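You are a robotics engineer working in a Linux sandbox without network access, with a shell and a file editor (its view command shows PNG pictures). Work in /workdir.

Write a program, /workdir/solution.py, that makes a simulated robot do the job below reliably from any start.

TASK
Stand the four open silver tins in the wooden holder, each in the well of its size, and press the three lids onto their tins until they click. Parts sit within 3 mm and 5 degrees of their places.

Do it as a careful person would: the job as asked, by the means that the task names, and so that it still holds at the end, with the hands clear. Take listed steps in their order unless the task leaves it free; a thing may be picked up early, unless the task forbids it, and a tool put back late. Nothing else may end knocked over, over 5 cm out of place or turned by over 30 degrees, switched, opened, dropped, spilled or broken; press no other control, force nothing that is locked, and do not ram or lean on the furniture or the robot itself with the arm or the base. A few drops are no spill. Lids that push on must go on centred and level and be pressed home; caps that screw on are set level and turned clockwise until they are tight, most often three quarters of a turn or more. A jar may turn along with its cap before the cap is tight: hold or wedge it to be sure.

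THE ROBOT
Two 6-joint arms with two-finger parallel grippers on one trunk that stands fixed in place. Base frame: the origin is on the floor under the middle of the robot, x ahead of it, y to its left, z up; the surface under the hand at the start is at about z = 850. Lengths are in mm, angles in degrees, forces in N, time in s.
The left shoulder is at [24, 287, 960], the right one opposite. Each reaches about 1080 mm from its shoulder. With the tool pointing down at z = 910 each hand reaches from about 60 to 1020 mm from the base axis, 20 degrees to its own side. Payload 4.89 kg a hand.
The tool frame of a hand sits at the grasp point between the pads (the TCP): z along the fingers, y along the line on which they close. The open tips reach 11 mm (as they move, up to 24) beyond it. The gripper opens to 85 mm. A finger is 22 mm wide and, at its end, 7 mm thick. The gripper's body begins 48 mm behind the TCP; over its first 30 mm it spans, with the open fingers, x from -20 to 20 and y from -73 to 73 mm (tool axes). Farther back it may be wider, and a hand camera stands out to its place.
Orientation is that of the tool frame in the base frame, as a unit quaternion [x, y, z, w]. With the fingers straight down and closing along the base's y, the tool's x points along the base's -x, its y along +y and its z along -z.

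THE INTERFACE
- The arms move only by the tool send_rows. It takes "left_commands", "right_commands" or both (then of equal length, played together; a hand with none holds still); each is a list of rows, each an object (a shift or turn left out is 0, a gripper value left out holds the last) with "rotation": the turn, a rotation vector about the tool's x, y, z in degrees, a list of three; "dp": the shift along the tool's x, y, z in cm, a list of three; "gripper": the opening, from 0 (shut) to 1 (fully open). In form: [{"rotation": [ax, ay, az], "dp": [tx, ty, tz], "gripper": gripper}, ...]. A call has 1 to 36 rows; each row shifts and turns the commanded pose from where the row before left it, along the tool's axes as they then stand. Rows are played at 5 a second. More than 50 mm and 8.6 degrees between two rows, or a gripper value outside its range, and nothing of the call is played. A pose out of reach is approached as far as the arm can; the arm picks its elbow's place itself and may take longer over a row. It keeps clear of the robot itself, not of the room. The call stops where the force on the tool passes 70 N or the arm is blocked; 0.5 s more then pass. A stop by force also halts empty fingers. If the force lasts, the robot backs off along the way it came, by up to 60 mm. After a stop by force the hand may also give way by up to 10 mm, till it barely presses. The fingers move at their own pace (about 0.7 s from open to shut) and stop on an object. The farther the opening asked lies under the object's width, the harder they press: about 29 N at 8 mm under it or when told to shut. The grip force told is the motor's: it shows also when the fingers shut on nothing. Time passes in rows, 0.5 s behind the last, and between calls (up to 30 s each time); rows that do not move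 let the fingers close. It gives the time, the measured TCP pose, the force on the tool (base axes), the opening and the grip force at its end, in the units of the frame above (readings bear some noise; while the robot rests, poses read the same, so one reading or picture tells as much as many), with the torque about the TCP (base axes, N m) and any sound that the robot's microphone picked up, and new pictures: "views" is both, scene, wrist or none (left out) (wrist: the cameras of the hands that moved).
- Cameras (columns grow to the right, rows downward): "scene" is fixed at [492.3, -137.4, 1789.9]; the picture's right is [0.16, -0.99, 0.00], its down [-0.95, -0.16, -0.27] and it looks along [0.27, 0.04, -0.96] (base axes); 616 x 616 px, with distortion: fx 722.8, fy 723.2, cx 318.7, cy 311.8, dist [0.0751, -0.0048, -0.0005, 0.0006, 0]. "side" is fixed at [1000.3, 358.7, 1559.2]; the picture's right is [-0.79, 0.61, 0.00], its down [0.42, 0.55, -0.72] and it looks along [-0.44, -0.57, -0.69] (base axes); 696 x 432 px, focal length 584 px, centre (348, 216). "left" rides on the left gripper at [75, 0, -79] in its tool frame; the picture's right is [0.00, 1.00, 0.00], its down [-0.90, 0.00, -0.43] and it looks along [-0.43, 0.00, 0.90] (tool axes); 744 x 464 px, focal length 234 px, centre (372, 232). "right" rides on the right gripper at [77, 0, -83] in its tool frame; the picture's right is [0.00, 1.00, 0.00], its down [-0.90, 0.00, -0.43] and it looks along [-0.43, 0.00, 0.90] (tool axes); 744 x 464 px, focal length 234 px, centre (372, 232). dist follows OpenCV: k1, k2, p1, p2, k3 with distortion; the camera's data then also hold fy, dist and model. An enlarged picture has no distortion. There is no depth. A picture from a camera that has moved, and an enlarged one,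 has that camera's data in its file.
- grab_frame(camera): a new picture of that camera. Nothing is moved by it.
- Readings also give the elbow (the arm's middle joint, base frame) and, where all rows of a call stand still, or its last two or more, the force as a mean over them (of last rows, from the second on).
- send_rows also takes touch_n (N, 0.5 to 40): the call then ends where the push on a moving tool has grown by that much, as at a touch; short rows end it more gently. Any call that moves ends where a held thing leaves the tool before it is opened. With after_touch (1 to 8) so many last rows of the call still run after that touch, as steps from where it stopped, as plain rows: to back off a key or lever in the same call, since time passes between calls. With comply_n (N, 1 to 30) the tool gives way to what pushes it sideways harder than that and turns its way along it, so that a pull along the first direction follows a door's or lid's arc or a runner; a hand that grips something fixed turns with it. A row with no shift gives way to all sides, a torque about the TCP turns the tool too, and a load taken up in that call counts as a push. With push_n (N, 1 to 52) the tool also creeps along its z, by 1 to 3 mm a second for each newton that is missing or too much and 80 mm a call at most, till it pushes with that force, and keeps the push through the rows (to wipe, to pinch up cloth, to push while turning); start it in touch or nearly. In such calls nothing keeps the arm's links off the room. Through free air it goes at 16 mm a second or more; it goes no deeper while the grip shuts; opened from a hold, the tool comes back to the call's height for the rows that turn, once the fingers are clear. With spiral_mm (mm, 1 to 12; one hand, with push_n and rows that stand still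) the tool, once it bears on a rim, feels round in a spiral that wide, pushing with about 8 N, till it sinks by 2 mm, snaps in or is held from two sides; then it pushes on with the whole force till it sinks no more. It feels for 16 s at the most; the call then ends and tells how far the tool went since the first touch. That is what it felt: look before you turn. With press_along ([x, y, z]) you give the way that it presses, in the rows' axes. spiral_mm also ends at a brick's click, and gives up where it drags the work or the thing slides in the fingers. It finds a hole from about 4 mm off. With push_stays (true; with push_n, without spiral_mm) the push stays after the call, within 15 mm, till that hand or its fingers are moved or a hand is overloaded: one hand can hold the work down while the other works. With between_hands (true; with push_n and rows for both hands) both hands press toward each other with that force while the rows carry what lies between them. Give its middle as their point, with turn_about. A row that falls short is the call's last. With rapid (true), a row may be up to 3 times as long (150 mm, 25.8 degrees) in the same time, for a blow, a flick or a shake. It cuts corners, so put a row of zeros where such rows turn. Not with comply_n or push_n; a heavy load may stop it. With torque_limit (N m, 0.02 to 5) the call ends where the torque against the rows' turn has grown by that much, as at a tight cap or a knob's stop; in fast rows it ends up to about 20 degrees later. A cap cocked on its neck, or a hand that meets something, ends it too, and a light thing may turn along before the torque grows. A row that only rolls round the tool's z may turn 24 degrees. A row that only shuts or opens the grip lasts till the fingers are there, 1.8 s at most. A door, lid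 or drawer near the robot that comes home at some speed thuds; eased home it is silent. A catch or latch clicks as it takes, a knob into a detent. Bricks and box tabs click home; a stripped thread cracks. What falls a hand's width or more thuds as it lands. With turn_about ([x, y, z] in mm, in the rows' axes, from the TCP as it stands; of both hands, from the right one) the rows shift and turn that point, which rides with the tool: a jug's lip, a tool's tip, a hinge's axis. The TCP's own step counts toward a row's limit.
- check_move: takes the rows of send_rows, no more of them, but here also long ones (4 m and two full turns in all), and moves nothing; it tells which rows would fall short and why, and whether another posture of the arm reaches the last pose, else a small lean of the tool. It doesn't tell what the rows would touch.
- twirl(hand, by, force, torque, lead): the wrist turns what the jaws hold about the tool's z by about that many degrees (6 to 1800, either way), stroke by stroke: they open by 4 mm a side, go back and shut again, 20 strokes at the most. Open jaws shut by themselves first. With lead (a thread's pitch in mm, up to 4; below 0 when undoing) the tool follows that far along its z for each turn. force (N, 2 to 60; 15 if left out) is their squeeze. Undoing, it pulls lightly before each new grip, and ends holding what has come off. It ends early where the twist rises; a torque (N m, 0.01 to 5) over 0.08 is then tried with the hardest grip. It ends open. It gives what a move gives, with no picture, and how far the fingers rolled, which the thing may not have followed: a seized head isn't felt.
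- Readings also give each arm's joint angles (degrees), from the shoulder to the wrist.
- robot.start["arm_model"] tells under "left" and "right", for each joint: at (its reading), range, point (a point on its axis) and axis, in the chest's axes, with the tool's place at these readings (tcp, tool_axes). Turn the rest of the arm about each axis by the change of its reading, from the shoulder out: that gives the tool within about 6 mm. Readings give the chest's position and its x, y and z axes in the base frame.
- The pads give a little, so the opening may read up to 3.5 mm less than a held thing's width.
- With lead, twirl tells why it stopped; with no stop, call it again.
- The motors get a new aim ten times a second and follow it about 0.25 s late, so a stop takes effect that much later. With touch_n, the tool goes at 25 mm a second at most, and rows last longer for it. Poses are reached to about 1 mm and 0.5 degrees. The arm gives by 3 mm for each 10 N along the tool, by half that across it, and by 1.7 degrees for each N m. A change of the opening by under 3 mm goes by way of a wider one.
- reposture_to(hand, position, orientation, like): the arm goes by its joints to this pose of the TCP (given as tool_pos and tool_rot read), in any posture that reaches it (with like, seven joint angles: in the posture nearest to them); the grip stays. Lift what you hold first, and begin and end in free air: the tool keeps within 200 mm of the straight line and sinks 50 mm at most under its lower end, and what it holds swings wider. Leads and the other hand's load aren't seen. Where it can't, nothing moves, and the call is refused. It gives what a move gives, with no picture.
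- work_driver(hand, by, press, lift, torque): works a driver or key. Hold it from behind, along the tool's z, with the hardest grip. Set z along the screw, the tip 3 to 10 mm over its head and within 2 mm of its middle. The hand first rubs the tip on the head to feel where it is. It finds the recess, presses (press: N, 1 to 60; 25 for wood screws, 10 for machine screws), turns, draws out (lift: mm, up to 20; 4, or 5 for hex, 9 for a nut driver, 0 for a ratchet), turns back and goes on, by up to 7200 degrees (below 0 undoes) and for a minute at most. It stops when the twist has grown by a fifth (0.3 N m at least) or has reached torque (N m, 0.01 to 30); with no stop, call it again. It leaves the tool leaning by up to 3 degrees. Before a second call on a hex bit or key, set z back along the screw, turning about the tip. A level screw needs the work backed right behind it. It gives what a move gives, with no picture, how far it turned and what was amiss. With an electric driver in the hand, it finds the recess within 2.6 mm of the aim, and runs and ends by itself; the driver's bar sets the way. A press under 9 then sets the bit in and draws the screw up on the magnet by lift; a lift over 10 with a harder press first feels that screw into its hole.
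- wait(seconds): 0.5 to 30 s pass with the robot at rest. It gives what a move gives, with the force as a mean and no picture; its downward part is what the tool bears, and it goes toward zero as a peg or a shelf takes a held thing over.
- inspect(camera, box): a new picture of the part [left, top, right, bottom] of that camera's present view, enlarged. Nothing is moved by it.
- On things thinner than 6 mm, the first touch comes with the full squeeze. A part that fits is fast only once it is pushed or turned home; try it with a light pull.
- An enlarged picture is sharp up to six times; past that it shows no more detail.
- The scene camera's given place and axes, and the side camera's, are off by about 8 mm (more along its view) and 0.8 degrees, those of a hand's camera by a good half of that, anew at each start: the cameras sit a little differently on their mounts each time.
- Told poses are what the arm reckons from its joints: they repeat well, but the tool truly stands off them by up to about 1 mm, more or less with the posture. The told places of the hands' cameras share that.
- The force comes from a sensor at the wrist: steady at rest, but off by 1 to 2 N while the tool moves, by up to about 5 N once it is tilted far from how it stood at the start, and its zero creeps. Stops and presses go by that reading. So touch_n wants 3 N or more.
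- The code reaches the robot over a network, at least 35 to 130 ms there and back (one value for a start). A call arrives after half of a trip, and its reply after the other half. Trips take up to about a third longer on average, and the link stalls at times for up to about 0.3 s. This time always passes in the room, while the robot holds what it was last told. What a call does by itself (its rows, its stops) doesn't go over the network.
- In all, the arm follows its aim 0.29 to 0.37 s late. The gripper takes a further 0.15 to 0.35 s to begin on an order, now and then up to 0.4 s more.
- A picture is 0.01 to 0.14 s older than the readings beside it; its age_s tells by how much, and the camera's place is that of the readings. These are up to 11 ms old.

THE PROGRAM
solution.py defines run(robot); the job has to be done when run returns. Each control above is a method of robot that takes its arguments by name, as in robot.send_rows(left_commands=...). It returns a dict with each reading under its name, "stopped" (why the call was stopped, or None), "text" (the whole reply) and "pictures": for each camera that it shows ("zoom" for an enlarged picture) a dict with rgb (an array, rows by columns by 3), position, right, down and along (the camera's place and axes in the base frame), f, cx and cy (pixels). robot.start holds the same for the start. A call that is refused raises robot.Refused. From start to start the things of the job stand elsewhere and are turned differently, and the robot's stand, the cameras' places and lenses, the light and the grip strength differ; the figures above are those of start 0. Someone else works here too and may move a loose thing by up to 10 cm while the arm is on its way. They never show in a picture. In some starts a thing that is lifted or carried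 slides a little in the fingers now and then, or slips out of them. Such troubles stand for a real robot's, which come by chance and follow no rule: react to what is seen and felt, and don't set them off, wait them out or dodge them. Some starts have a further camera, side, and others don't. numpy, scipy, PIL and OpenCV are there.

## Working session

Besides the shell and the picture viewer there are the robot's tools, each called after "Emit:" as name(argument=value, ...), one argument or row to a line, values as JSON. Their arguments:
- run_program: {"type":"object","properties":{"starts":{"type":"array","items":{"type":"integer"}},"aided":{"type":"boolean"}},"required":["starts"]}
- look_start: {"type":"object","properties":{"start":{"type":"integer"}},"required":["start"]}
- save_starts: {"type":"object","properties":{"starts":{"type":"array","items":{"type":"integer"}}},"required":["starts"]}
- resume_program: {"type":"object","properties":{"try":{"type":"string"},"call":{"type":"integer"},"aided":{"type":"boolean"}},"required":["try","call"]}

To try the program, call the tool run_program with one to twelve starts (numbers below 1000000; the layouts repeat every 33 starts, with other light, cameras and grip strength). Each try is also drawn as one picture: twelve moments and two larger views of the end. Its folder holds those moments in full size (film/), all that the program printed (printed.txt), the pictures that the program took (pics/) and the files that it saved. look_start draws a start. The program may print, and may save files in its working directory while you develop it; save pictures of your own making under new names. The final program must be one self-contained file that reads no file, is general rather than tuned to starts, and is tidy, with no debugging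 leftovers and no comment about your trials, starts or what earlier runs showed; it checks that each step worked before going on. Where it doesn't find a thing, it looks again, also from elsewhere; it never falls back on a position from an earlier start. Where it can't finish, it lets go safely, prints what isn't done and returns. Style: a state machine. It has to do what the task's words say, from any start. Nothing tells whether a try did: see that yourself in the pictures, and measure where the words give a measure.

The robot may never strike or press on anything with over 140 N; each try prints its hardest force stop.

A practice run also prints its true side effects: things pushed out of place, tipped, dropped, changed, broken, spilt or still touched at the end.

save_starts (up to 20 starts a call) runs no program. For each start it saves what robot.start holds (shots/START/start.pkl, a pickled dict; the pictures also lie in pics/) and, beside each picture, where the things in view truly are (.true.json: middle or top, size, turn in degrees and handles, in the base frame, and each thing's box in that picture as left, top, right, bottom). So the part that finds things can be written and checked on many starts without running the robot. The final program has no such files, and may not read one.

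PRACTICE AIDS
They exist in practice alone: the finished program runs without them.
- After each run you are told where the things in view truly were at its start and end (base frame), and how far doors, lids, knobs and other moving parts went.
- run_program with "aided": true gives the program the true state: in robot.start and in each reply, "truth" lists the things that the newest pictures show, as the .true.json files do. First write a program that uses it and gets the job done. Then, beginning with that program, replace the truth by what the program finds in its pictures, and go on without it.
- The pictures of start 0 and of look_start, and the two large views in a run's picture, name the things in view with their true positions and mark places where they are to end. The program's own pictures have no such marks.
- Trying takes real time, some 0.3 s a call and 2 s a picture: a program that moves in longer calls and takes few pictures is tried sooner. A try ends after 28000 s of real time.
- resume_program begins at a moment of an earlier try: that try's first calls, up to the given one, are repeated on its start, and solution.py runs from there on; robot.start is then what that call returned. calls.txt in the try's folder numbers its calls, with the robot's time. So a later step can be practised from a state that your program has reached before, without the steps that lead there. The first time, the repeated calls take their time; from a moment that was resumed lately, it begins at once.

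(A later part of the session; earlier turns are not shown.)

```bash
        self.widened = {margin: cv2.dilate(self.heights, disc_kernel(int(2 * margin / WORK_AREA.step) + 1))
                        for margin in self.WEIGHTS}

    def crowding(self, points):
        """A cost for coming near to things; infinite for running deep into one."""
        cells = WORK_AREA.cells(points)
        if (self.heights[cells] - points[:, 2]).max() > 11:
            return math.inf
        return sum(weight * math.sqrt(np.clip(self.widened[margin][cells] + 1 - points[:, 2], 0, 4).sum() / 8)
                   for margin, weight in self.WEIGHTS.items())

    def lift(self, points):
        """How much higher the points have to be to travel safely."""
        return float((np.maximum(self.widened[14][WORK_AREA.cells(points)] + 10, TRAVEL_Z) - points[:, 2]).max())

    def free_spot(self):
        room = cv2.distanceTransform((self.heights <= TABLE_Z).astype(np.uint8), cv2.DIST_L2, 5) * WORK_AREA.step
        points = WORK_AREA.points(TABLE_Z)
        worth = np.minimum(room, 100) - 0.3 * np.linalg.norm(points - FREE_TABLE, axis=-1)
        return points[np.unravel_index(worth.argmax(), worth.shape)]


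class Scene:
    def __init__(self):
        self.holder, self.bowls, self.sightings = None, [], []
        self.ground = np.full(WORK_AREA.shape, np.nan)

    def update(self, views):
        """Replace what was known of the area that a pair of views shows."""
        def in_sight(place):
            return all(view.sees(place + circle(UP, 8) * 32).all() for view in views)

        discs, others = silver_things(*views)
        fresh = [Sighting(disc.centre, list(level_parts(views, disc))) for disc in discs] + [*map(Sighting, others)]
        kept = [old for old in self.sightings if not in_sight(old.place)]
        self.sightings = kept + [new for new in fresh if all(flat_distance(new.place, old.place) > 15 for old in kept)]
        self.holder = find_holder(views) or self.holder
        bowls = find_bowls(views)
        self.bowls = bowls + [old for old in self.bowls if all(flat_distance(old, new) > 110 for new in bowls)]
        for sighting in self.sightings:
            for view in views:
                view.hide(self.body(sighting).outline(4.0))
        heights = ground_heights(views)
        self.ground = np.where(np.isnan(heights), self.ground, heights)

    @staticmethod
    def body(sighting):
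        guess = Part(TINS["small"], sighting.place)
        return min(sighting.options, key=lambda part: part.misfit, default=guess)

    def note(self, part):
        self.forget(part.centre)
        self.sightings.append(Sighting(part.centre, [replace(part, misfit=0.0)]))

    def forget(self, place):
        self.sightings = [old for old in self.sightings if flat_distance(old.place, place) > 20]

    def parts(self):
        """The likeliest way to share out the sightings among the tins and lids."""
        table = [[sighting.as_kind(kind) for sighting in self.sightings] for kind in KINDS]
        costs = np.array([[min(part.misfit if part else math.inf, UNKNOWN_MISFIT) for part in row] for row in table])
        return {KINDS[k]: table[k][s] for k, s in zip(*linear_sum_assignment(costs)) if costs[k, s] < UNKNOWN_MISFIT}

    def odd_places(self):
        """Where something silver lies that may be a tipped part."""
        known = [part.centre for part in self.parts().values()]
        return [sighting.place for sighting in self.sightings
                if all(flat_distance(sighting.place, place) > 12 for place in known)
                and all(flat_distance(sighting.place, bowl) > BOWL_RADIUS for bowl in self.bowls)]

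    def obstacles(self, without=None):
        """Everything that is known to stand about, but for the thing at one place. What hasn't been seen is tall."""
        gap, nearest = distance_transform_edt(np.isnan(self.ground), return_indices=True)
        heights = np.where(gap * WORK_AREA.step < 45, self.ground[tuple(nearest)], BOWL_Z)
        bodies = [bowl + circle(UP, 24) * (BOWL_RADIUS + 3) for bowl in self.bowls]
        bodies += [self.holder.corners()] if self.holder else []
        bodies += [self.body(sighting).outline() for sighting in self.sightings
                   if without is None or flat_distance(sighting.place, without) > 15]
        for body in bodies:
            heights = np.where(WORK_AREA.mask(body), np.maximum(heights, body[:, 2].max()), heights)
        return Obstacles(np.nan_to_num(heights, nan=BOWL_Z))


@dataclass
class Plan:
    """How to move a part: straight to its goal, or else to the free table."""
    arm: Arm
    grasp: Pose
    release: Pose
    opening: float
    direct: bool
    cost: float


def choose_hold(kind, tilt, stands):
    """Where the part's middle is to lie in the tool frame, and how long the pads' contact with it is then.

    The tilt is that of its axis against the fingers. Each stand is a lean of the hand with the height of the
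    part's middle above the ground there, which the pads' corners have to clear."""
    middles = lattice(np.arange(-8, 8.5), [0], np.arange(-10, 12, 0.5))
    for lean, height in stands:
        up = Pose(UP, 0, lean).rotation.T @ UP
        middles = middles[height - middles @ up - PAD_HALF * abs(up[0]) >= 2.0]
    if not len(middles):
        return None, 0.0
    axis = np.array([math.sin(math.radians(tilt)), 0, -math.cos(math.radians(tilt))])
    line = middles[:, None] + np.linspace(-0.5, 0.5, 31)[:, None] * kind.height * axis
    contact = np.clip(np.minimum(PAD_HALF - np.abs(line[..., 0]), -line[..., 2]) / 4, 0, 1).mean(1) * kind.height
    best = (np.minimum(contact, 14) - 0.1 * np.abs(middles[:, 0]) + 0.05 * middles[:, 2]).argmax()
    return middles[best] + UP * tip_depth(2 * kind.radius), float(contact[best])


def best_pose(arm, hold, centre, yaws, lean, hand, obstacles):
    """The yaw with the most room at which the arm can have its hold at this centre, with its cost."""
    choices = [(math.inf, None)]
    for yaw in yaws:
        pose = Pose(centre, yaw, lean).bringing(hold, centre)
        if arm.reaches(pose) and arm.reaches(pose.raised(HOVER)):
            choices.append((obstacles.crowding(pose.place(hand)) + 0.015 * abs(yaw - arm.azimuth(centre)), pose))
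    return min(choices, key=lambda choice: choice[0])


def ways_to_turn(part):
    """The ways to take a part: its tilt in the hand's plane before and after, the yaws, and a cost."""
    if part.tilt < 12:
        return [(0.0, 0.0, YAWS, 0.0)]
    if part.tilt > 168:
        return [(180.0, 90.0, YAWS, 0.0)]
    sides = [(part.tilt, wrap(bearing(part.axis) + 180)), (-part.tilt, bearing(part.axis))]
    return [(tilt, math.copysign(end, tilt), [yaw], cost) for tilt, yaw in sides if abs(yaw) <= 125
            for end, cost in ((max(0.0, abs(tilt) - 90) if abs(tilt) < 105 else 90.0, 0.0), (90.0, 60.0))]


def plan_move(arms, part, goal, obstacles):
    """The best plan that brings an upright part to its goal or, failing that, nearer to it."""
    kind, spot, plans = part.kind, obstacles.free_spot(), []
    opening = 2 * kind.radius + (10 if part.tilt < 12 else 16)
    hand = hand_points(opening, tip_depth(2 * kind.radius))
    above_holder = goal[2] - HOLDER_Z
    in_well = abs(part.centre[2] - part.half_height - WELL_FLOOR_Z) < 1
    above_ground = part.centre[2] - HOLDER_Z if in_well else part.half_height
    for tilt, end_tilt, yaws, cost in ways_to_turn(part):
        resting = Part(kind, spot, turn([0, 1, 0], end_tilt) @ UP).half_height
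        ends = [(spot + UP * resting, resting, False)] + ([(goal, above_holder, True)] if tilt == 0 else [])
        swing = tilt - end_tilt
        leans = np.arange(0, 17, 2) if tilt == 0 else np.arange(max(-50, swing - 50), min(42, swing + 42) + 1, 6)
        for lean, (end, above_end, direct) in product(leans, ends):
            hold, contact = choose_hold(kind, tilt - lean, [(lean, above_ground), (lean - swing, above_end)])
            for arm in arms if contact > 2.0 else []:
                grasp_cost, grasp = best_pose(arm, hold, part.centre, yaws, lean, hand, obstacles)
                release_cost, release = best_pose(arm, hold, end, YAWS, lean - swing, hand, obstacles)
                leaning = (lean ** 2 + (lean - swing) ** 2) / 60
                total = cost + grasp_cost + release_cost + leaning + (0 if direct else 25) + max(0, 5 - contact)
                if total < math.inf:
                    plans.append(Plan(arm, grasp, release, opening, direct, total))
    return min(plans, key=lambda plan: plan.cost, default=None)


def vantage(arm, target, distance, swing=0.0, sideways=0.0):
    """The most upright pose that points the fingers at a target from this far off, or None."""
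    yaw = float(np.clip(arm.azimuth(target), -35, 35)) + swing
    poses = (Pose(target, yaw, lean).bringing(np.array([0, sideways, distance]), target) for lean in range(0, 40, 2))
    return next(filter(arm.reaches, poses), None)
EOF
cat > src/e_job.py <<'EOF'


# ---------------------------------------------------------------------------------------------
# The job
# ---------------------------------------------------------------------------------------------

SURVEY_PLACES = [(790, -190), (790, 130), (560, 0)]
SEARCH_PLACES = SURVEY_PLACES + [(640, -330), (640, 330), (900, -280), (900, 0), (900, 280)]
MOST_TRIES = 10             # for each part


class State(Enum):
    CALIBRATE = auto()
    SURVEY = auto()
    CHOOSE = auto()
    LOCATE = auto()
    STUDY = auto()
    SEARCH = auto()
    PICK = auto()
    SET_DOWN = auto()
    SEAT = auto()
    CAP = auto()
    PRESS = auto()
    VERIFY = auto()
    INSPECT = auto()
    RECOVER = auto()
    FINISH = auto()
    DONE = auto()


class Job:
    """The state machine: each state is the method of its name, and returns the next state."""

    def __init__(self, robot):
        self.robot = robot
        self.arms = [Arm(robot, "right"), Arm(robot, "left")]
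        self.arm = self.arms[0]             # the one at work; the other is parked
        self.scene = Scene()
        self.done, self.tries = set(), Counter()
        self.kind = self.part = self.plan = None
        self.last_seen = FREE_TABLE
        self.studied, self.unsearched = [], []
        self.face_radius = 0.0              # of the held part, as it looked when it was taken

    def run(self):
        state, setbacks_in_a_row = State.CALIBRATE, 0
        while state is not State.DONE:
            try:
                state, setbacks_in_a_row = getattr(self, state.name.lower())(), 0
            except (Setback, self.robot.Refused) as setback:
                print(f"{state.name.lower()} ({self.kind or 'setting up'}): {setback}")
                setbacks_in_a_row += 1
                state = {4: State.FINISH, 5: State.DONE}.get(setbacks_in_a_row, State.RECOVER)
        undone = [str(kind) for kind in KINDS if kind not in self.done]
        print(f"Not in place: {', '.join(undone)}." if undone else "All four tins stand in their wells, and the lids are on.")

    # States ----------------------------------------------------------------------------------

    def calibrate(self):
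        for arm in self.arms:
            for y in (250, 130, 370, 190):
                arm.move(Pose(np.array([450.0, arm.side * y, TABLE_Z + 150])), opening=FULL_OPENING)
                with suppress(Setback):
                    arm.calibrate()
                    break
            arm.move(self.parking(arm))
        if any(arm.table_tint is None for arm in self.arms):
            print("A hand camera can't be calibrated.")
            return State.FINISH
        return State.SURVEY

    def survey(self):
        for count, place in enumerate(SEARCH_PLACES):
            if count < len(SURVEY_PLACES) or not self.scene.holder:
                self.scan(np.array([*place, BOARD_Z]), 240)
        if not self.scene.holder:
            print("The holder can't be found.")
            return State.FINISH
        return State.CHOOSE

    def choose(self):
        """All tins come before the lids; a part that gave trouble waits till the others had their turn."""
        waiting = [kind for kind in KINDS if kind not in self.done and self.tries[kind] < MOST_TRIES
                   and (not kind.is_lid or TINS[kind.size] in self.done)]
        if not waiting:
            return State.INSPECT
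        kind = min(waiting, key=lambda kind: (kind.is_lid, self.tries[kind] // 3))
        if kind != self.kind:
            self.last_seen = np.mean([sighting.place for sighting in self.scene.sightings] or [FREE_TABLE], axis=0)
        self.kind, self.studied = kind, []
        self.unsearched = [self.last_seen[:2], *SEARCH_PLACES]
        self.tries[kind] += 1
        return State.LOCATE

    def locate(self):
        """Take a fresh, near look at the part, wherever it was seen last."""
        for _ in range(3):
            expected = self.scene.parts().get(self.kind)
            if not expected:
                break
            self.last_seen = expected.centre
            self.scan(expected.centre, 140)
            self.part = self.scene.parts().get(self.kind)
            if self.part and flat_distance(self.part.centre, expected.centre) < 40:
                return State.VERIFY if self.is_home(self.part) else State.PICK
        return State.STUDY

    def study(self):
        """Look from several sides at the nearest silver thing that isn't a level part."""
        places = [place for place in self.scene.odd_places()
                  if all(flat_distance(place, old) > 20 for old in self.studied)]
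        if not places:
            return State.SEARCH
        place = min(places, key=lambda place: flat_distance(place, self.last_seen))
        self.studied.append(place)
        self.use(self.nearest_arm(place))
        views = []
        for pose in filter(None, (vantage(self.arm, place, 85, swing) for swing in (-65, 0, 65))):
            self.travel(pose, opening=FULL_OPENING)
            views.append(self.arm.look(place, 75))
        missing = [kind for kind in KINDS if kind not in self.done and kind not in self.scene.parts()]
        self.part = study_part(views, missing, place)
        if not self.part:
            return State.STUDY
        self.scene.note(self.part)
        return State.PICK if self.part.kind == self.kind else State.STUDY

    def search(self):
        if not self.unsearched:
            self.tries[self.kind] += MOST_TRIES // 2
            raise Setback("it can't be found")
        self.scan(np.array([*self.unsearched.pop(0), BOARD_Z]), 220)
        return State.LOCATE

    def pick(self):
        part, kind = self.part, self.kind
        self.last_seen = part.centre
        self.plan = plan = plan_move(self.arms, part, self.goal(), self.scene.obstacles(without=part.centre))
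        if not plan:
            raise Setback("no hand can get at it")
        arm, grasp = self.use(plan.arm), plan.grasp
        self.travel(grasp.raised(HOVER), opening=plan.opening)
        if part.tilt < 12:
            centre = self.pinpoint(part, arm.look(part.top, kind.radius + 35)).centre
            grasp, part = grasp.shifted(centre - part.centre), replace(part, centre=centre)
        arm.move(grasp.raised(2 * part.half_height + 8), step=15)
        arm.feel(grasp, step=3)
        if arm.position[2] > grasp.position[2] + 2.0:
            raise Setback("the fingers met something on the way down")
        arm.grip(0)
        if abs(arm.width + 0.8 - 2 * kind.radius) > 2.0:
            raise Setback(f"the fingers hold something {arm.width:.0f} mm wide")
        self.scene.forget(part.centre)
        arm.hold(part)
        arm.held.centre[1] = 0.0
        if not plan.direct:
            return State.SET_DOWN
        self.measure_grip()
        return State.CAP if kind.is_lid else State.SEAT

    def set_down(self):
        """Put the held part on the free table, turned as planned, to take it anew from there."""
        arm, release = self.arm, self.plan.release
        load = arm.held.moved(release.rotation, release.position)
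        release = release.bringing(arm.held.centre, self.scene.obstacles().free_spot() + UP * load.half_height)
        self.travel(release.raised(HOVER))
        arm.move(release.raised(10), step=15)
        arm.feel(release.raised(-6), step=1.5)
        self.let_go()
        self.scan(self.last_seen, 140)
        return State.CHOOSE

    def seat(self):
        arm, kind = self.arm, self.kind
        self.travel(self.plan.release.raised(HOVER))
        self.check_grip()
        view = arm.look(self.scene.holder.centre, 140)
        view.hide(arm.load.outline(2.0))
        holder = fit_holder([view], self.scene.holder, (6.0, 2.5))
        if not holder:
            raise Setback("the holder isn't where it was")
        self.scene.holder = holder
        seated = self.line_up(self.goal())
        arm.feel(seated.raised(-3), step=1)
        if arm.position[2] > seated.position[2] + 2.0:
            arm.work_in(10)
        if arm.position[2] > seated.position[2] + 3.5:
            raise Setback("it doesn't go into its well")
        self.let_go()
        return State.VERIFY

    def cap(self):
        arm, tin = self.arm, TINS[self.kind.size]
        self.travel(self.plan.release.raised(HOVER))
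        self.check_grip()
        view = arm.look(self.goal(), tin.radius + 35)
        view.hide(arm.load.outline(1.0))
        below = self.pinpoint(Part(tin, self.goal(tin)), view)
        home = self.line_up(below.centre + self.goal() - self.goal(tin))
        arm.clicked = False
        arm.feel(home.raised(-2), step=1)
        if not arm.clicked:
            arm.work_in(22)
        if not arm.clicked and arm.position[2] > home.position[2] + 5.0:
            raise Setback("it doesn't go onto its tin")
        self.let_go()
        return State.VERIFY

    def press(self):
        """Press the middle of a lid that is on its tin with the shut fingertips."""
        arm = self.arm
        pose = vantage(arm, self.part.top, tip_depth(0) + HOVER)
        pose = pose.bringing(np.array([PAD_HALF if pose.lean else 0.0, 0.0, tip_depth(0)]), self.part.top)
        self.travel(pose.raised(HOVER), opening=0)
        arm.move(pose.raised(8), step=15)
        arm.feel(pose.raised(-24), step=1, force=32)
        arm.move(pose.raised(HOVER), step=15)
        if not arm.clicked:
            print(f"The {self.kind} is pressed down, but no click was heard.")
        self.done.add(self.kind)
        return State.CHOOSE

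    def verify(self):
        """See that the part stands level at its goal, and that a lid has clicked."""
        goal = Part(self.kind, self.goal())
        self.travel(vantage(self.arm, goal.top, 70), opening=FULL_OPENING)
        self.part = self.pinpoint(goal, self.arm.look(goal.top, self.kind.radius + 35))
        self.scene.note(self.part)
        if not self.is_home(self.part):
            raise Setback("it isn't at its place")
        if self.kind.is_lid and not self.arm.clicked:
            return State.PRESS
        self.done.add(self.kind)
        return State.CHOOSE

    def inspect(self):
        """A last look at the holder; whatever is no longer in its place is taken up again."""
        self.scan(self.scene.holder.centre, 130)
        parts = self.scene.parts()
        uppermost = [kind for kind in self.done if kind.is_lid or LIDS.get(kind.size) not in self.done]
        astray = {kind for kind in uppermost if kind not in parts or not self.is_home(parts[kind])}
        self.done -= astray
        return State.CHOOSE if astray else State.FINISH

    def recover(self):
        """Get clear after a setback; put down what is held, or else look where the part has got to."""
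        arm = self.arm
        if not self.scene.holder:
            return State.FINISH
        if arm.held:
            arm.move(arm.pose.raised(20), step=10)
            self.plan.release = replace(arm.pose, yaw=0.0)
            return State.SET_DOWN
        self.rise(opening=max(arm.width + 8, 20))
        self.scan(np.array([*arm.pose.place(UP * 20)[:2], BOARD_Z]), 200)
        return State.CHOOSE

    def finish(self):
        if self.arm.held:
            self.arm.feel(self.arm.pose.raised(TABLE_Z - self.arm.load.centre[2]), step=3)
            self.let_go()
        self.rise()
        self.arm.move(self.parking(self.arm))
        return State.DONE

    # Helpers ---------------------------------------------------------------------------------

    def goal(self, kind=None):
        """Where a part's middle is to end."""
        kind = kind or self.kind
        top = WELL_FLOOR_Z + TINS[kind.size].height + (LID_RISE if kind.is_lid else 0.0)
        return np.array([*self.scene.holder.well(kind.size)[:2], top - kind.height / 2])

    def is_home(self, part):
        miss = part.centre - self.goal(part.kind)
        return part.tilt < 5 and np.linalg.norm(miss[:2]) < 4.5 and abs(miss[2]) < 3

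    @staticmethod
    def parking(arm):
        return Pose(np.array([420.0, arm.side * 430.0, TABLE_Z + 250]))

    def nearest_arm(self, place):
        return min(self.arms, key=lambda arm: flat_distance(arm.base, place) - (60 if arm is self.arm else 0))

    def use(self, arm):
        if arm is not self.arm:
            self.travel(self.parking(self.arm))
            self.arm = arm
        return arm

    def travel(self, target, opening=None):
        """Go to a pose, high enough over everything on the way."""
        arm, start, obstacles = self.arm, self.arm.pose, self.scene.obstacles()
        if not target:
            raise Setback("the place is out of reach")
        width = max(arm.width, opening or 0)
        body = hand_points(width, tip_depth(min(arm.width, FULL_OPENING if opening is None else opening)))
        body = np.vstack([body, arm.held.outline()]) if arm.held else body
        way = [start.toward(target, share) for share in np.linspace(0, 1, 40)]
        level = max(pose.position[2] + obstacles.lift(pose.place(body)) for pose in way)
        if level > start.position[2] + 1:
            arm.move(start.raised(level - start.position[2]), step=20)
        if level > target.position[2] + 3:
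            arm.move(target.raised(level - target.position[2]), opening=opening)
        arm.move(target, opening=opening)

    def rise(self, opening=None):
        if self.arm.position[2] < TRAVEL_Z + 40:
            if opening:
                self.arm.grip(opening)
            self.arm.move(self.arm.pose.raised(HOVER), step=15)

    def let_go(self):
        part = self.arm.load
        self.last_seen = part.centre
        self.scene.note(part)
        self.arm.grip(self.arm.width + 9)
        self.arm.move(self.arm.pose.raised(HOVER), step=15)

    def scan(self, place, distance):
        """Look at a place from two sides, and bring the scene up to date there."""
        arm, views = self.use(self.nearest_arm(place)), []
        poses = [vantage(arm, place, distance, sideways=sideways) for sideways in (-42, 42)]
        for pose in poses:
            self.travel(pose, opening=FULL_OPENING)
            views.append(arm.look(place, 0.9 * (distance + 100)))
        self.scene.update(views)

    @staticmethod
    def pinpoint(part, view):
        """The exact place of a level part that is expected within a few mm."""
        disc = fit_disc([view], part.top, part.kind.face_radius, (5.0, 2.0, 1.0))
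        if not disc or disc.share < 0.5 or abs(disc.radius - part.kind.face_radius) > 1.0:
            raise Setback(f"the {part.kind} isn't where it was expected")
        return replace(part, centre=part.centre + disc.centre - part.top)

    def measure_grip(self):
        """See where the part is in the fingers, while it still stands."""
        load = self.arm.load
        disc = fit_disc([self.arm.look(load.top, load.kind.radius + 25)], load.top, load.kind.face_radius, (2.5, 1.0))
        self.face_radius = load.kind.face_radius
        if disc and disc.share > 0.6:
            self.face_radius = disc.radius
            self.arm.hold(replace(load, centre=load.centre + disc.centre - load.top))

    def check_grip(self):
        """See whether the part has slid in the fingers, and follow it if so."""
        arm, load = self.arm, self.arm.load
        views = [arm.look(load.top, load.kind.radius + 25)]
        disc = fit_disc(views, load.top, self.face_radius, (2.5, 1.0), axis=load.axis)
        if disc and disc.share > 0.6 and np.linalg.norm(disc.centre - load.top) < 0.8:
            return
        disc = fit_disc(views, load.top, self.face_radius, (6.0, 3.0, 1.5, 1.0), "xyzt", load.axis, arm.rotation[:, 1])
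        if not disc or disc.share < 0.6 or angle_between(disc.axis, UP) > 5:
            raise Setback("it has turned in the fingers")
        arm.hold(replace(load, centre=disc.centre - load.axis * load.kind.height / 2))

    def line_up(self, centre):
        """Bring the held part just above the opening that it is to go into; returns the pose at which it is home."""
        home = self.plan.release.bringing(self.arm.held.centre, centre)
        self.arm.move(home.raised(16), step=15)
        self.arm.move(home.raised(12), step=2)
        return home


def run(robot):
    Job(robot).run()
EOF
cat >> src/b_things.py <<'EOF'


def study_part(views, kinds, place):
    """Which of these parts lies at a place, and how; None if it is none of them."""
    part = min((fit_tipped(views, kind, place) for kind in kinds), key=lambda part: part.misfit, default=None)
    return part if part and part.misfit < 0.35 else None
EOF
python3 - <<'EOF'
p='/workdir/src/a_vision.py'; s=open(p).read()
s=s.replace("import math\nfrom dataclasses import dataclass, field, replace\n","import math\nfrom collections import Counter\nfrom contextlib import suppress\nfrom dataclasses import dataclass, field, replace\nfrom enum import Enum, auto\nfrom functools import cached_property\nfrom itertools import product\n")
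s=s.replace("import gaussian_filter1d, map_coordinates","import distance_transform_edt, gaussian_filter1d, map_coordinates").replace("import least_squares","import least_squares, linear_sum_assignment")
open(p,'w').write(s)
p='/workdir/src/b_things.py'; s=open(p).read()
s=s.replace('''    """Points on the holder's silhouette, with their outward directions."""''','''    """Points on the holder's silhouette, with their outward directions. A side in sight ends at the table."""''')
s=s.replace('''        if (view.origin - middle) @ normal < 0:
            points.append(middle + along * tangent)
            outward.append(np.tile(normal, (len(along), 1)))
''','''        if (view.origin - middle) @ normal > 0:
            middle[2] = TABLE_Z
        points.append(middle + along * tangent)
        outward.append(np.tile(normal, (len(along), 1)))
''')
s=s.replace("Refine the holder's pose on those edges of its top that stand against the table.","Refine the holder's pose on its silhouette against the table.")
open(p,'w').write(s)
EOF
cat > src/dev.py <<'EOF'


# ---- development logger
import pickle as _pk, traceback as _tb
np.set_printoptions(precision=1, suppress=True, linewidth=200)
_LOG=[]; _J=[None]; _TR={}
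def _wrap_state(name):
    f=getattr(Job,name)
    def g(self):
        _J[0]=self; self._state=name
        print(f'== {name} {self.kind} t={getattr(self.robot,"_t",0)} n={getattr(self.robot,"_n",0)}')
        return f(self)
    setattr(Job,name,g)
for _s in State:
    if _s is not State.DONE: _wrap_state(_s.name.lower())
_look=Arm.look
def _look2(self,target,extent):
    v=_look(self,target,extent); pic=self._pic
    _LOG.append(dict(state=_J[0]._state,kind=str(_J[0].kind),hand=self.name,jpg=cv2.imencode('.png',pic['rgb'])[1],f=pic['f'],cx=pic['cx'],cy=pic['cy'],origin=v.origin,axes=v.axes,tint=self.table_tint,position=self.position,rotation=self.rotation,width=self.width,target=target,extent=extent,truth=dict(_TR),held=self.held and (self.held.centre,self.held.axis)))
    print('   look',len(_LOG)-1,self.name,self.position)
    return v
Arm.look=_look2
_picture=Arm.picture
def _picture2(self,*a):
    self._pic=_picture(self,*a); return self._pic
Arm.picture=_picture2
_cal=Arm.calibrate
def _cal2(self):
    try: _cal(self); print('   cal',self.name,self.camera_at-CAMERA_AT,np.degrees(Rotation.from_matrix(CAMERA_AXES.T@self.camera_axes).as_rotvec()).round(2).tolist(),round(self.table_tint,2))
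    except Setback as e: print('   cal failed',e); raise
    finally:
        pic=self._pic; _LOG.append(dict(state='cal',kind='',hand=self.name,jpg=cv2.imencode('.png',pic['rgb'])[1],f=pic['f'],cx=pic['cx'],cy=pic['cy']))
Arm.calibrate=_cal2
_fd=fit_disc
def fit_disc(views,centre,radius,spans,*a,**k):
    d=_fd(views,centre,radius,spans,*a,**k)
    if len(views)==1: print('   disc',d and (d.centre-centre,'r %.2f/%.2f sh %.2f tilt %.1f'%(d.radius,radius,d.share,angle_between(d.axis,UP)),d.centre))
    return d
_fh=fit_holder
def fit_holder(views,holder,spans):
    h=_fh(views,holder,spans); print('   holder',h and (h.centre,round(h.yaw,2))); return h
_pm=plan_move
def plan_move(arms,part,goal,obs):
    p=_pm(arms,part,goal,obs); print('   plan',part.centre,'tilt %.0f brg %.0f'%(part.tilt,bearing(part.axis)),p and (p.arm.name,p.grasp.position,round(float(p.grasp.yaw)),round(float(p.grasp.lean)),p.release.position,round(float(p.release.yaw)),round(float(p.release.lean)),p.direct,round(float(p.cost),1))); return p
_up=Scene.update
def _up2(self,views):
    _up(self,views); print('   scene',[(str(k),p.centre.round().astype(int).tolist(),round(p.tilt),round(float(p.misfit),1)) for k,p in self.parts().items()],'odd',[o.round().astype(int).tolist() for o in self.odd_places()],'bowls',[b[:2].tolist() for b in self.bowls])
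Scene.update=_up2
_sp=study_part
def study_part(views,kinds,place):
    p=_sp(views,kinds,place); print('   study',place,p and (str(p.kind),p.centre,round(p.tilt),round(bearing(p.axis)),round(float(p.misfit),2))); return p
class _Robot:
    def __init__(s,r): s._r=r; s._n=0; s._t=0; s.start=r.start; s.Refused=r.Refused; s._note(r.start)
    def _note(s,res):
        for t in res.get('truth') or []: _TR[t['name']]=t
        s._t=res.get('clock',s._t)
    def inspect(s,**k):
        s._n+=1; res=s._r.inspect(**k); s._note(res); return res
    def send_rows(s,**k):
        s._n+=1; res=s._r.send_rows(**k); s._note(res); h='left' if 'left_commands' in k else 'right'
        rows=k[h+'_commands']; ex={a:b for a,b in k.items() if not a.endswith('commands') and a!='press_along'}
        if ex or res['stopped'] or res.get('heard') or 'dp' not in rows[0]:
            print('   call',s._n,h,ex,res[h+'_tool_pos'],'F',res[h+'_ft_force'],'w',res[h+'_width'],res.get('heard') or '',(res['stopped'] or '')[:150],[v for a,v in res.items() if 'went' in a])
        return res
_run=run
def run(robot):
    import io,contextlib,sys
    buf=io.StringIO(); r=_Robot(robot)
    try:
        with contextlib.redirect_stdout(buf): _run(r)
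    except Exception: buf.write(_tb.format_exc())
    finally:
        _pk.dump(_LOG,open('log.pkl','wb')); open('dev.txt','w').write(buf.getvalue())
        print('\n'.join(l[:160] for l in buf.getvalue().split('\n') if l and not l.startswith(('==','   ')))[-700:],'t',r._t)
EOF
cat > build.sh <<'EOF'
#!/bin/bash
cd /workdir
cat src/[a-z]_*.py > solution.py
[ "$1" = dev ] && cat src/dev.py >> solution.py
[ -n "$2" ] && cat "$2" >> solution.py
python3 -c "import ast;ast.parse(open('solution.py').read())" && wc -l solution.py
EOF
chmod +x build.sh; ./build.sh dev
cat > exp/t4.py <<'EOF'
import sys; sys.path.insert(0,'exp')
from t_vis import *
for s,L in A.items():
    for h in('right','left'):
        p=get(L,'finger85',h)[0]['pic']; v,_=fing.fcal(h,p,G); c=fing.cam(h,v,p)
        o,ax,t=calibrate_camera(p)
        V1=View(p,o,ax); V2=View(p,c['position'],fing.camR(c))
        P=np.array([[0,0,15.],[0,0,70]])
        print(s,h,o-CAMERA_AT,o-c['position'],np.degrees(Rotation.from_matrix(ax.T@fing.camR(c)).as_rotvec()),(V1.pixels(P)-V2.pixels(P)).ravel()*[.2,.2,.3,.3],round(t,2))
EOF
python3 exp/t4.py quat
```

```text
1372 solution.py
0 right [ 6.69 -0.57  3.16] [-0.02 -0.01  0.01] [-0.   -0.01  0.  ] [-0.   -0.   -0.01 -0.  ] -0.28
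0 left [  6.67  -1.4  -10.07] [ 0.09 -0.04  0.09] [ 0.06 -0.01  0.01] [ 0.   -0.01 -0.01 -0.06] -0.29
14 right [-3.78  0.99 13.03] [ 0.03 -0.11  0.03] [ 0.02 -0.05  0.01] [ 0.01 -0.   -0.03 -0.02] -0.34
14 left [ 3.5   2.77 -6.12] [-0.04  0.13 -0.05] [-0.03  0.05 -0.01] [-0.01  0.    0.03  0.03] -0.32
15 right [ 1.81  1.23 -2.23] [-0.1   0.01 -0.07] [-0.06  0.   -0.  ] [-0.    0.   -0.    0.05] -0.44
15 left [ 2.6  -3.87 -2.13] [-0.06 -0.05 -0.05] [-0.04 -0.02  0.01] [ 0.01  0.01 -0.01  0.04] -0.43
17 right [-3.25 -0.49 13.18] [-0.04 -0.06 -0.02] [-0.02 -0.02  0.02] [ 0.01  0.01 -0.01  0.02] -0.27
17 left [-5.47  6.31  4.1 ] [-0.01  0.   -0.01] [-0. -0. -0.] [ 0. -0. -0.  0.] -0.29
22 right [ 8.43 -4.64 -4.19] [-0.03 -0.01 -0.03] [-0.02 -0.    0.01] [-0.    0.   -0.    0.02] -0.37
22 left [ 2.8  -5.19 -6.13] [-0.08  0.14 -0.06] [-0.05  0.05 -0.03] [-0.01  0.    0.02  0.04] -0.4
9 right [ 4.88  4.04 -5.14] [ 0.02 -0.06  0.01] [ 0.01 -0.03  0.  ] [ 0.   -0.01 -0.02 -0.02] -0.38
9 left [-0.3  -0.1   2.66] [ 0.   -0.06  0.  ] [ 0.   -0.03  0.  ] [ 0.    0.   -0.02  0.  ] -0.27
```

Emit:
run_program(
  starts=[29],
  aided=true,
)

```text
start 29: the program ran to its end; ended at 335 s after 188 calls; force stops 0; side effects: none; picture: runs/007_start29/film.png
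truly, at the start (base frame, mm): tiny silver tin middle [667.0, -213.0, 873.0], turned -79.0 degrees; small silver tin middle [792.0, -142.0, 873.0], turned -153.0 degrees; silver disc tin middle [728.0, -145.0, 871.0], turned -127.0 degrees; large silver tin middle [818.0, -310.0, 874.0], turned -14.0 degrees; tiny silver lid middle [646.0, -38.0, 855.0], turned 143.0 degrees; small silver lid middle [640.0, 20.0, 855.0], turned -90.0 degrees; large silver lid middle [631.0, 82.0, 855.0], turned -91.0 degrees; pick-up magnet middle [640.0, 170.0, 872.0], turned -90.0 degrees; glass bowl middle [699.0, -384.0, 890.0], turned -90.0 degrees; kitchen scale tare button middle [664.0, 245.0, 869.0], slid to -0.0 (shut 0.0, open 2.0); small binder clip lever middle [702.0, -394.0, 879.0], turned to -0.0 degrees (shut 0.0, open 160.0); small binder clip jaw middle [698.0, -389.0, 874.0], turned to -0.0 degrees (shut 0.0, open 38.0); small binder clip middle [698.0, -389.0, 872.0], turned -109.0 degrees; small binder clip jaw middle [719.0, -398.0, 879.0], turned to -0.0 degrees (shut 0.0, open 38.0); kitchen scale middle [750.0, 300.0, 859.0], turned -90.0 degrees; plywood base board middle [819.0, -245.0, 856.0], turned -85.0 degrees
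truly, at the end (base frame, mm): tiny silver tin middle [739.0, 83.0, 874.0], turned -10.0 degrees; small silver tin middle [739.0, 11.0, 874.0], turned -93.0 degrees; silver disc tin middle [812.0, 82.0, 873.0], turned -150.0 degrees; large silver tin middle [809.0, 11.0, 876.0], turned 44.0 degrees; tiny silver lid middle [739.0, 83.0, 882.0], turned -166.0 degrees; small silver lid middle [739.0, 11.0, 881.0], turned -89.0 degrees; large silver lid middle [809.0, 11.0, 885.0], turned -59.0 degrees; cell tester middle [669.0, 475.0, 862.0], turned -90.0 degrees; cell tester test button middle [690.0, 444.0, 876.0], slid to -0.0 (shut 0.0, open 5.0); glass bowl middle [699.0, -384.0, 890.0], turned -90.0 degrees; small binder clip lever middle [702.0, -394.0, 879.0], turned to -0.0 degrees (shut 0.0, open 160.0); small binder clip jaw middle [698.0, -389.0, 874.0], turned to -0.0 degrees (shut 0.0, open 38.0); small binder clip middle [698.0, -389.0, 872.0], turned -109.0 degrees; aa battery middle [637.0, 600.0, 857.0], turned -82.0 degrees; small binder clip jaw middle [719.0, -398.0, 879.0], turned to -0.0 degrees (shut 0.0, open 38.0); small binder clip middle [719.0, -398.0, 877.0], turned 77.0 degrees
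truly, parts that move: kitchen scale tare button slides from 0 (shut) to 2 (open) mm: -0 at the start, -0 to -0 on the way, -0 at the end; small binder clip lever turns from 0 (shut) to 160 (open) degrees: -0 at the start, -0 to -0 on the way, -0 at the end; small binder clip jaw turns from 0 (shut) to 38 (open) degrees: -0 at the start, -0 to -0 on the way, -0 at the end; small binder clip jaw turns from 0 (shut) to 38 (open) degrees: -0 at the start, -0 to -0 on the way, -0 at the end; cell tester test button slides from 0 (shut) to 5 (open) mm: -0 at the start, -0 to -0 on the way, -0 at the end; small binder clip jaw turns from 0 (shut) to 38 (open) degrees: -0 at the start, -0 to -0 on the way, -0 at the end; bend of the ribbon cable turns from -80 (shut) to 80 (open) degrees: 0 at the start, 0 to 0 on the way, 0 at the end; small binder clip lever turns from 0 (shut) to 160 (open) degrees: -0 at the start, -0 to -0 on the way, -0 at the end
All four tins stand in their wells, and the lids are on. t 334.6
```

```bash
cd /workdir && cut -c1-260 runs/007_start29/dev.txt | grep -v "^   look"
```

```text
== calibrate None t=0.0 n=0
   cal right [-2.9  0.7  1. ] [-0.29, 0.06, 0.4] -0.4
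   cal failed the fingers' edges don't fit
   cal left [ 2.  -5.4 -3.1] [0.18, 0.28, -0.09] -0.43
== survey None t=11.5 n=8
   holder (array([777. ,  46.5, 872. ]), np.float64(-90.35))
   scene [('large tin', [817, -311, 876], 0, 0.1), ('medium tin', [728, -146, 873], 180, 4.6), ('small tin', [792, -143, 874], 0, 1.5), ('tiny tin', [667, -214, 874], 0, 0.0), ('small lid', [640, 19, 855], 0, 0.3), ('tiny lid', [646, -39, 855], 0, 0.1)] odd [[
   holder (array([775.5,  43.8, 872. ]), np.float64(-90.42))
   scene [('large tin', [817, -311, 876], 0, 0.1), ('medium tin', [728, -146, 873], 180, 4.6), ('small tin', [792, -143, 874], 0, 1.5), ('tiny tin', [667, -214, 874], 0, 0.0), ('large lid', [631, 82, 855], 0, 1.5), ('small lid', [640, 19, 855], 0, 0.3), ('tiny
   scene [('large tin', [817, -311, 876], 0, 0.1), ('medium tin', [728, -146, 873], 180, 4.6), ('small tin', [792, -143, 874], 0, 1.5), ('tiny tin', [667, -214, 874], 0, 0.0), ('large lid', [630, 82, 855], 0, 1.0), ('small lid', [638, 20, 855], 0, 1.2), ('tiny
== choose None t=30.5 n=21
== locate large tin t=30.5 n=21
   scene [('large tin', [818, -311, 874], 0, 0.0), ('medium tin', [728, -146, 873], 180, 4.6), ('small tin', [792, -143, 874], 0, 1.5), ('tiny tin', [667, -214, 874], 0, 0.0), ('large lid', [630, 82, 855], 0, 1.0), ('small lid', [638, 20, 855], 0, 1.2), ('tiny
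== pick large tin t=39.4 n=26
   plan [ 817.9 -310.9  874. ] tilt 0 brg 0 ('right', array([ 817.9, -310.9,  893. ]), 0, 0, array([811.2,   7.5, 894.5]), 20, 0, True, 0.0)
   disc (array([ 0.4, -0.1,  0. ]), 'r 26.35/26.60 sh 0.94 tilt 0.0', array([ 818.3, -311. ,  886. ]))
   call 30 right {'touch_n': 4.0} [817.9, -310.9, 892.8] F [-0.4, -0.3, 0.7] w 63.3   []
   call 31 right {} [817.9, -310.9, 893.0] F [-0.4, 0.1, 0.4] w 52.9   []
   disc (array([ 0.1, -0.1,  0. ]), 'r 26.44/26.60 sh 0.98 tilt 0.0', array([ 818.4, -310.9,  886. ]))
== seat large tin t=48.9 n=32
   disc (array([-0.2, -0.1,  0. ]), 'r 26.62/26.44 sh 1.00 tilt 0.4', array([811.2,   7.7, 932.5]))
   holder (array([774.2,  44.9, 872. ]), np.float64(-0.83))
   call 39 right {'touch_n': 4.0} [809.4, 8.2, 902.3] F [0.5, -0.1, 0.9] w 52.9  stopped in row 8 (right hand): the force on the tool changed by as much as was asked; the commanded pose now lies on the row's line, as far along as t []
   call 40 right {'push_n': 10, 'spiral_mm': 4} [808.5, 7.9, 894.5] F [0.4, 0.5, 1.7] w 52.9  stopped in row 3 (right hand): it sank and bears again, or is held from two sides; the commanded pose is now the measured one [[-0.9, -0.2, -7.8]]
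   call 41 right {} [808.5, 7.9, 894.4] F [0.0, 0.4, -0.1] w 61.6   []
== verify large tin t=65.6 n=42
   disc (array([-0.9, -0.4,  0. ]), 'r 26.51/26.60 sh 0.97 tilt 0.0', array([808.8,   8. , 887.5]))
== choose large tin t=66.9 n=44
== locate medium tin t=66.9 n=44
   scene [('large tin', [809, 8, 876], 0, 0.0), ('medium tin', [728, -146, 872], 0, 0.1), ('small tin', [792, -143, 872], 0, 0.2), ('tiny tin', [667, -214, 872], 0, 0.2), ('large lid', [630, 82, 855], 0, 1.0), ('small lid', [638, 20, 855], 0, 1.2), ('tiny lid'
== pick medium tin t=70.6 n=48
   plan [ 728.  -145.7  871.5] tilt 0 brg 0 ('left', array([ 728. , -145.7,  895.1]), -30, 0, array([810.8,  80.4, 896.6]), -50, 0, True, 0.5)
   disc (array([-0.7,  0.2,  0. ]), 'r 19.54/20.00 sh 1.00 tilt 0.0', array([ 727.3, -145.5,  881. ]))
   call 54 left {'touch_n': 4.0} [727.4, -145.6, 895.7] F [0.1, 0.1, 0.4] w 50.4   []
   call 55 left {} [727.4, -145.6, 895.9] F [0.5, -0.3, 3.1] w 40.0   []
   disc (array([-0.1, -0.2,  0. ]), 'r 19.50/20.00 sh 1.00 tilt 0.0', array([ 727.2, -145.7,  881. ]))
== seat medium tin t=86.7 n=56
   disc (array([ 1.3, -1.5,  0. ]), 'r 20.21/19.50 sh 0.98 tilt 0.4', array([812. ,  78.3, 926.2]))
   disc (array([-0.4,  0.3,  3.1]), 'r 19.50/19.50 sh 1.00 tilt 0.3', array([810.3,  80.1, 929.3]))
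   holder (array([773.1,  45.4, 872. ]), np.float64(-0.52))
   call 63 left {'touch_n': 4.0} [809.6, 80.9, 894.7] F [0.4, 0.1, 1.2] w 39.5  stopped in row 16 (left hand): the force on the tool changed by as much as was asked; the commanded pose now lies on the row's line, as far along as t []
   call 64 left {} [809.6, 80.9, 894.7] F [0.7, 0.0, 0.9] w 48.7   []
== verify medium tin t=101.3 n=65
   disc (array([ 0.2, -0.5,  0. ]), 'r 19.80/20.00 sh 1.00 tilt 0.0', array([809.6,  80.6, 882.5]))
== choose medium tin t=103.4 n=67
== locate small tin t=103.4 n=67
   scene [('large tin', [809, 8, 876], 0, 0.3), ('medium tin', [810, 81, 873], 0, 0.0), ('small tin', [792, -143, 874], 0, 0.1), ('tiny tin', [667, -214, 872], 0, 0.2), ('large lid', [630, 82, 855], 0, 1.0), ('small lid', [638, 20, 855], 0, 1.2), ('tiny lid', 
== pick small tin t=112.4 n=72
   plan [ 791.6 -143.1  874. ] tilt 0 brg 0 ('right', array([ 791.6, -143.1,  897.5]), 10, 0, array([736.8,   9.7, 897.5]), 20, 0, True, 0.1)
   disc (array([-0.1, -0.1,  0. ]), 'r 15.91/16.40 sh 1.00 tilt 0.0', array([ 791.5, -143.2,  884.5]))
   call 76 right {'touch_n': 4.0} [791.6, -143.1, 897.4] F [-0.2, -0.2, 0.7] w 43.1   []
   call 77 right {} [791.6, -143.1, 897.5] F [-0.4, -0.1, 0.6] w 32.8   []
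   disc (array([-0.1, -0.2,  0. ]), 'r 15.91/16.40 sh 1.00 tilt 0.0', array([ 791.4, -143.4,  884.5]))
== seat small tin t=120.9 n=78
   disc (array([-0.2,  0. ,  0. ]), 'r 16.06/15.91 sh 0.83 tilt 0.7', array([736.3,   9.1, 930. ]))
   holder (array([774.8,  43.9, 872. ]), np.float64(-0.29))
   call 85 right {'touch_n': 4.0} [738.6, 8.3, 899.2] F [-0.7, -0.9, 0.6] w 32.8  stopped in row 13 (right hand): the force on the tool changed by as much as was asked; the commanded pose now lies on the row's line, as far along as  []
   call 86 right {} [739.7, 8.3, 899.2] F [-0.4, -0.4, 0.3] w 42.0   []
== verify small tin t=134.2 n=87
   disc (array([0.5, 0.3, 0. ]), 'r 16.29/16.40 sh 0.97 tilt 0.0', array([739.1,   8.3, 884.5]))
== choose small tin t=136.2 n=89
== locate tiny tin t=136.2 n=89
   scene [('large tin', [809, 8, 876], 0, 0.3), ('medium tin', [810, 81, 873], 0, 0.0), ('small tin', [739, 8, 874], 0, 0.0), ('tiny tin', [667, -214, 872], 0, 0.1), ('large lid', [630, 82, 855], 0, 1.0), ('small lid', [638, 20, 855], 0, 1.2), ('tiny lid', [64
== pick tiny tin t=140.1 n=93
   plan [ 667.1 -213.6  872.5] tilt 0 brg 0 ('right', array([ 667.1, -213.6,  896.6]), 10, 0, array([739. ,  80.1, 898.1]), 30, 0, True, 0.1)
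   disc (array([ 0.4, -0. ,  0. ]), 'r 12.79/13.10 sh 1.00 tilt 0.0', array([ 667.5, -213.6,  883. ]))
   call 97 right {'touch_n': 4.0} [667.9, -213.2, 896.5] F [-0.4, 0.1, 0.3] w 36.4   []
   call 98 right {} [667.9, -213.2, 896.6] F [-0.5, -0.1, 0.4] w 26.3   []
   disc (array([ 0.1, -0.2,  0. ]), 'r 12.89/13.10 sh 0.98 tilt 0.0', array([ 667.5, -213.3,  883. ]))
== seat tiny tin t=149.0 n=99
   disc (array([-0.2, -0.1,  0. ]), 'r 13.03/12.89 sh 1.00 tilt 0.3', array([736.9,  80.1, 930.3]))
   holder (array([774.6,  43.3, 872. ]), np.float64(-0.37))
   call 106 right {'touch_n': 4.0} [739.4, 79.7, 898.3] F [-0.3, 0.0, 1.1] w 26.3  stopped in row 16 (right hand): the force on the tool changed by as much as was asked; the commanded pose now lies on the row's line, as far along as  []
   call 107 right {} [739.4, 79.8, 898.3] F [-0.3, 0.0, 0.3] w 35.6   []
== verify tiny tin t=163.7 n=108
   disc (array([ 0.1, -0. ,  0. ]), 'r 13.00/13.10 sh 0.97 tilt 0.0', array([739. ,  79.5, 884.5]))
== choose tiny tin t=165.7 n=110
== locate large lid t=165.7 n=110
   scene [('large tin', [809, 8, 876], 0, 0.3), ('medium tin', [810, 81, 873], 0, 0.0), ('small tin', [739, 8, 874], 0, 0.0), ('tiny tin', [739, 79, 874], 0, 0.0), ('large lid', [630, 82, 855], 0, 0.0), ('small lid', [639, 20, 855], 0, 0.0), ('tiny lid', [645,
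== pick large lid t=174.3 n=115
   plan [630.4  82.3 855. ] tilt 0 brg 0 ('left', array([630.4,  82.3, 871.8]), -50, 0, array([810.4,   7. , 900.3]), -20, 0, True, 6.3)
   disc (array([0.6, 0.2, 0. ]), 'r 27.21/27.40 sh 1.00 tilt 0.0', array([631. ,  82.5, 860. ]))
   call 119 left {'touch_n': 4.0} [631.8, 82.8, 872.7] F [0.8, -0.1, 0.7] w 66.9   []
   call 120 left {} [631.1, 82.1, 872.5] F [0.7, 0.0, 0.7] w 56.0   []
   disc (array([-0.1,  0.1,  0. ]), 'r 27.17/27.40 sh 1.00 tilt 0.0', array([630.7,  82.5, 860. ]))
== cap large lid t=183.1 n=121
   disc (array([-0.1,  0. ,  0. ]), 'r 27.17/27.17 sh 1.00 tilt 0.1', array([809.8,   7.4, 932.6]))
   disc (array([-2. ,  1.3,  0. ]), 'r 26.69/26.60 sh 0.94 tilt 0.0', array([808.4,   8.3, 887.5]))
   call 128 left {'touch_n': 4.0} [808.3, 8.5, 902.7] F [0.6, -0.2, 1.6] w 56.0  stopped in row 15 (left hand): the force on the tool changed by as much as was asked; the commanded pose now lies on the row's line, as far along as t []
   call 129 left {'push_n': 22, 'spiral_mm': 4} [808.4, 7.9, 901.3] F [0.6, 3.1, 7.8] w 56.0   [[0.1, -0.5, -0.8]]
   call 130 left {} [808.3, 7.9, 901.6] F [0.2, -0.1, 0.2] w 65.2 snap  []
== verify large lid t=214.8 n=131
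   disc (array([-1.6,  0.7,  0. ]), 'r 27.52/27.40 sh 0.96 tilt 0.0', array([808.8,   7.8, 888.5]))
== choose large lid t=216.1 n=133
== locate small lid t=216.1 n=133
   scene [('medium tin', [810, 81, 873], 0, 0.0), ('small tin', [739, 8, 874], 0, 0.0), ('tiny tin', [739, 79, 874], 0, 0.0), ('large lid', [809, 8, 884], 0, 0.0), ('small lid', [639, 20, 855], 0, 0.1), ('tiny lid', [645, -38, 855], 0, 0.1)] odd [[960, -473, 8
== pick small lid t=219.8 n=137
   plan [639.3  19.8 855. ] tilt 0 brg 0 ('left', array([639.3,  19.8, 875.1]), -40, 0, array([738.4,   7.5, 900.6]), -40, 0, True, 6.3)
   disc (array([0.3, 0.3, 0. ]), 'r 17.03/17.20 sh 1.00 tilt 0.0', array([639.6,  20. , 860. ]))
   call 141 left {'touch_n': 4.0} [639.8, 19.6, 875.2] F [0.1, -0.1, 0.7] w 47.3   []
   call 142 left {} [639.8, 19.6, 875.3] F [0.3, 0.0, 0.3] w 35.6   []
   disc (array([-0., -0.,  0.]), 'r 16.99/17.20 sh 1.00 tilt 0.0', array([639.4,  19.9, 860. ]))
== cap small lid t=228.4 n=143
   disc (array([-0.1, -0. ,  0. ]), 'r 16.95/16.99 sh 0.92 tilt 0.0', array([738.5,   7.4, 930.3]))
   disc (array([-2.3,  3.6,  0. ]), 'r 16.29/16.40 sh 1.00 tilt 0.0', array([736.1,  11.1, 884.5]))
   call 150 left {'touch_n': 4.0} [736.3, 10.5, 902.5] F [0.7, 0.4, 1.3] w 35.6  stopped in row 14 (left hand): the force on the tool changed by as much as was asked; the commanded pose now lies on the row's line, as far along as t []
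   call 151 left {'push_n': 22, 'spiral_mm': 4} [736.8, 9.4, 901.4] F [-0.3, 5.5, 6.9] w 35.6   [[0.3, -1.1, -0.2]]
   call 152 left {} [736.9, 9.6, 901.0] F [0.4, -0.1, 0.5] w 44.8   []
== verify small lid t=259.5 n=153
   disc (array([-1.5,  2.6,  0. ]), 'r 17.21/17.20 sh 1.00 tilt 0.0', array([736.9,  10.1, 885.5]))
== press small lid t=261.2 n=155
   call 158 left {'touch_n': 32} [737.5, 9.9, 909.2] F [0.0, 0.1, 4.2] w 0.0 snap stopped in row 29 (left hand): the force on the tool changed by as much as was asked; the commanded pose now lies on the row's line, as far along as t []
== choose small lid t=273.3 n=159
== locate tiny lid t=273.3 n=159
   scene [('medium tin', [810, 81, 873], 0, 0.0), ('tiny tin', [739, 84, 872], 0, 0.0), ('large lid', [809, 8, 884], 0, 0.0), ('small lid', [737, 10, 880], 0, 0.0), ('tiny lid', [645, -38, 855], 0, 0.2)] odd [[960, -473, 899], [934, -431, 884], [961, -427, 861
== pick tiny lid t=276.5 n=163
   plan [645.2 -38.2 855. ] tilt 0 brg 0 ('right', array([645.2, -38.2, 875.9]), 20, 0, array([738.9,  79.5, 901.4]), 70, 0, True, 5.2)
   disc (array([ 1. , -0.6,  0. ]), 'r 13.78/13.90 sh 1.00 tilt 0.0', array([646.2, -38.8, 860. ]))
   call 169 right {'touch_n': 4.0} [646.3, -39.2, 875.9] F [-0.6, 0.5, 0.3] w 40.3   []
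   call 170 right {} [646.3, -39.2, 875.9] F [-0.5, 0.4, 0.8] w 29.1   []
   disc (array([0.4, 0.1, 0. ]), 'r 13.82/13.90 sh 0.94 tilt 0.0', array([646.7, -39.1, 860. ]))
== cap tiny lid t=291.5 n=171
   disc (array([-0., -0.,  0.]), 'r 13.71/13.82 sh 0.94 tilt 0.3', array([739.7,  80.2, 930.4]))
   disc (array([0.1, 3.5, 0. ]), 'r 12.99/13.10 sh 1.00 tilt 0.0', array([739. ,  83. , 884.5]))
   call 178 right {'touch_n': 4.0} [739.3, 82.1, 902.8] F [-0.4, -0.4, 1.3] w 29.1  stopped in row 16 (right hand): the force on the tool changed by as much as was asked; the commanded pose now lies on the row's line, as far along as  []
   call 179 right {'push_n': 22, 'spiral_mm': 4} [738.6, 81.9, 901.9] F [5.1, 1.8, 8.5] w 29.1   [[-0.7, -0.2, -0.5]]
   call 180 right {} [738.9, 82.0, 902.4] F [-0.2, 0.0, -0.3] w 38.4 snap  []
== verify tiny lid t=324.7 n=181
   disc (array([1.2, 3.8, 0. ]), 'r 13.94/13.90 sh 1.00 tilt 0.0', array([740. ,  83.3, 885.5]))
== choose tiny lid t=327.0 n=183
== inspect tiny lid t=327.0 n=183
   holder (array([776. ,  45.8, 872. ]), np.float64(-1.14))
   scene [('medium tin', [812, 81, 873], 0, 0.1), ('large lid', [810, 10, 884], 0, 0.2), ('small lid', [739, 10, 880], 0, 0.0), ('tiny lid', [739, 83, 880], 0, 0.1)] odd [[960, -473, 899], [934, -431, 884], [961, -427, 861], [914, -479, 872], [970, -411, 856],
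== finish tiny lid t=330.3 n=187
All four tins stand in their wells, and the lids are on.
```

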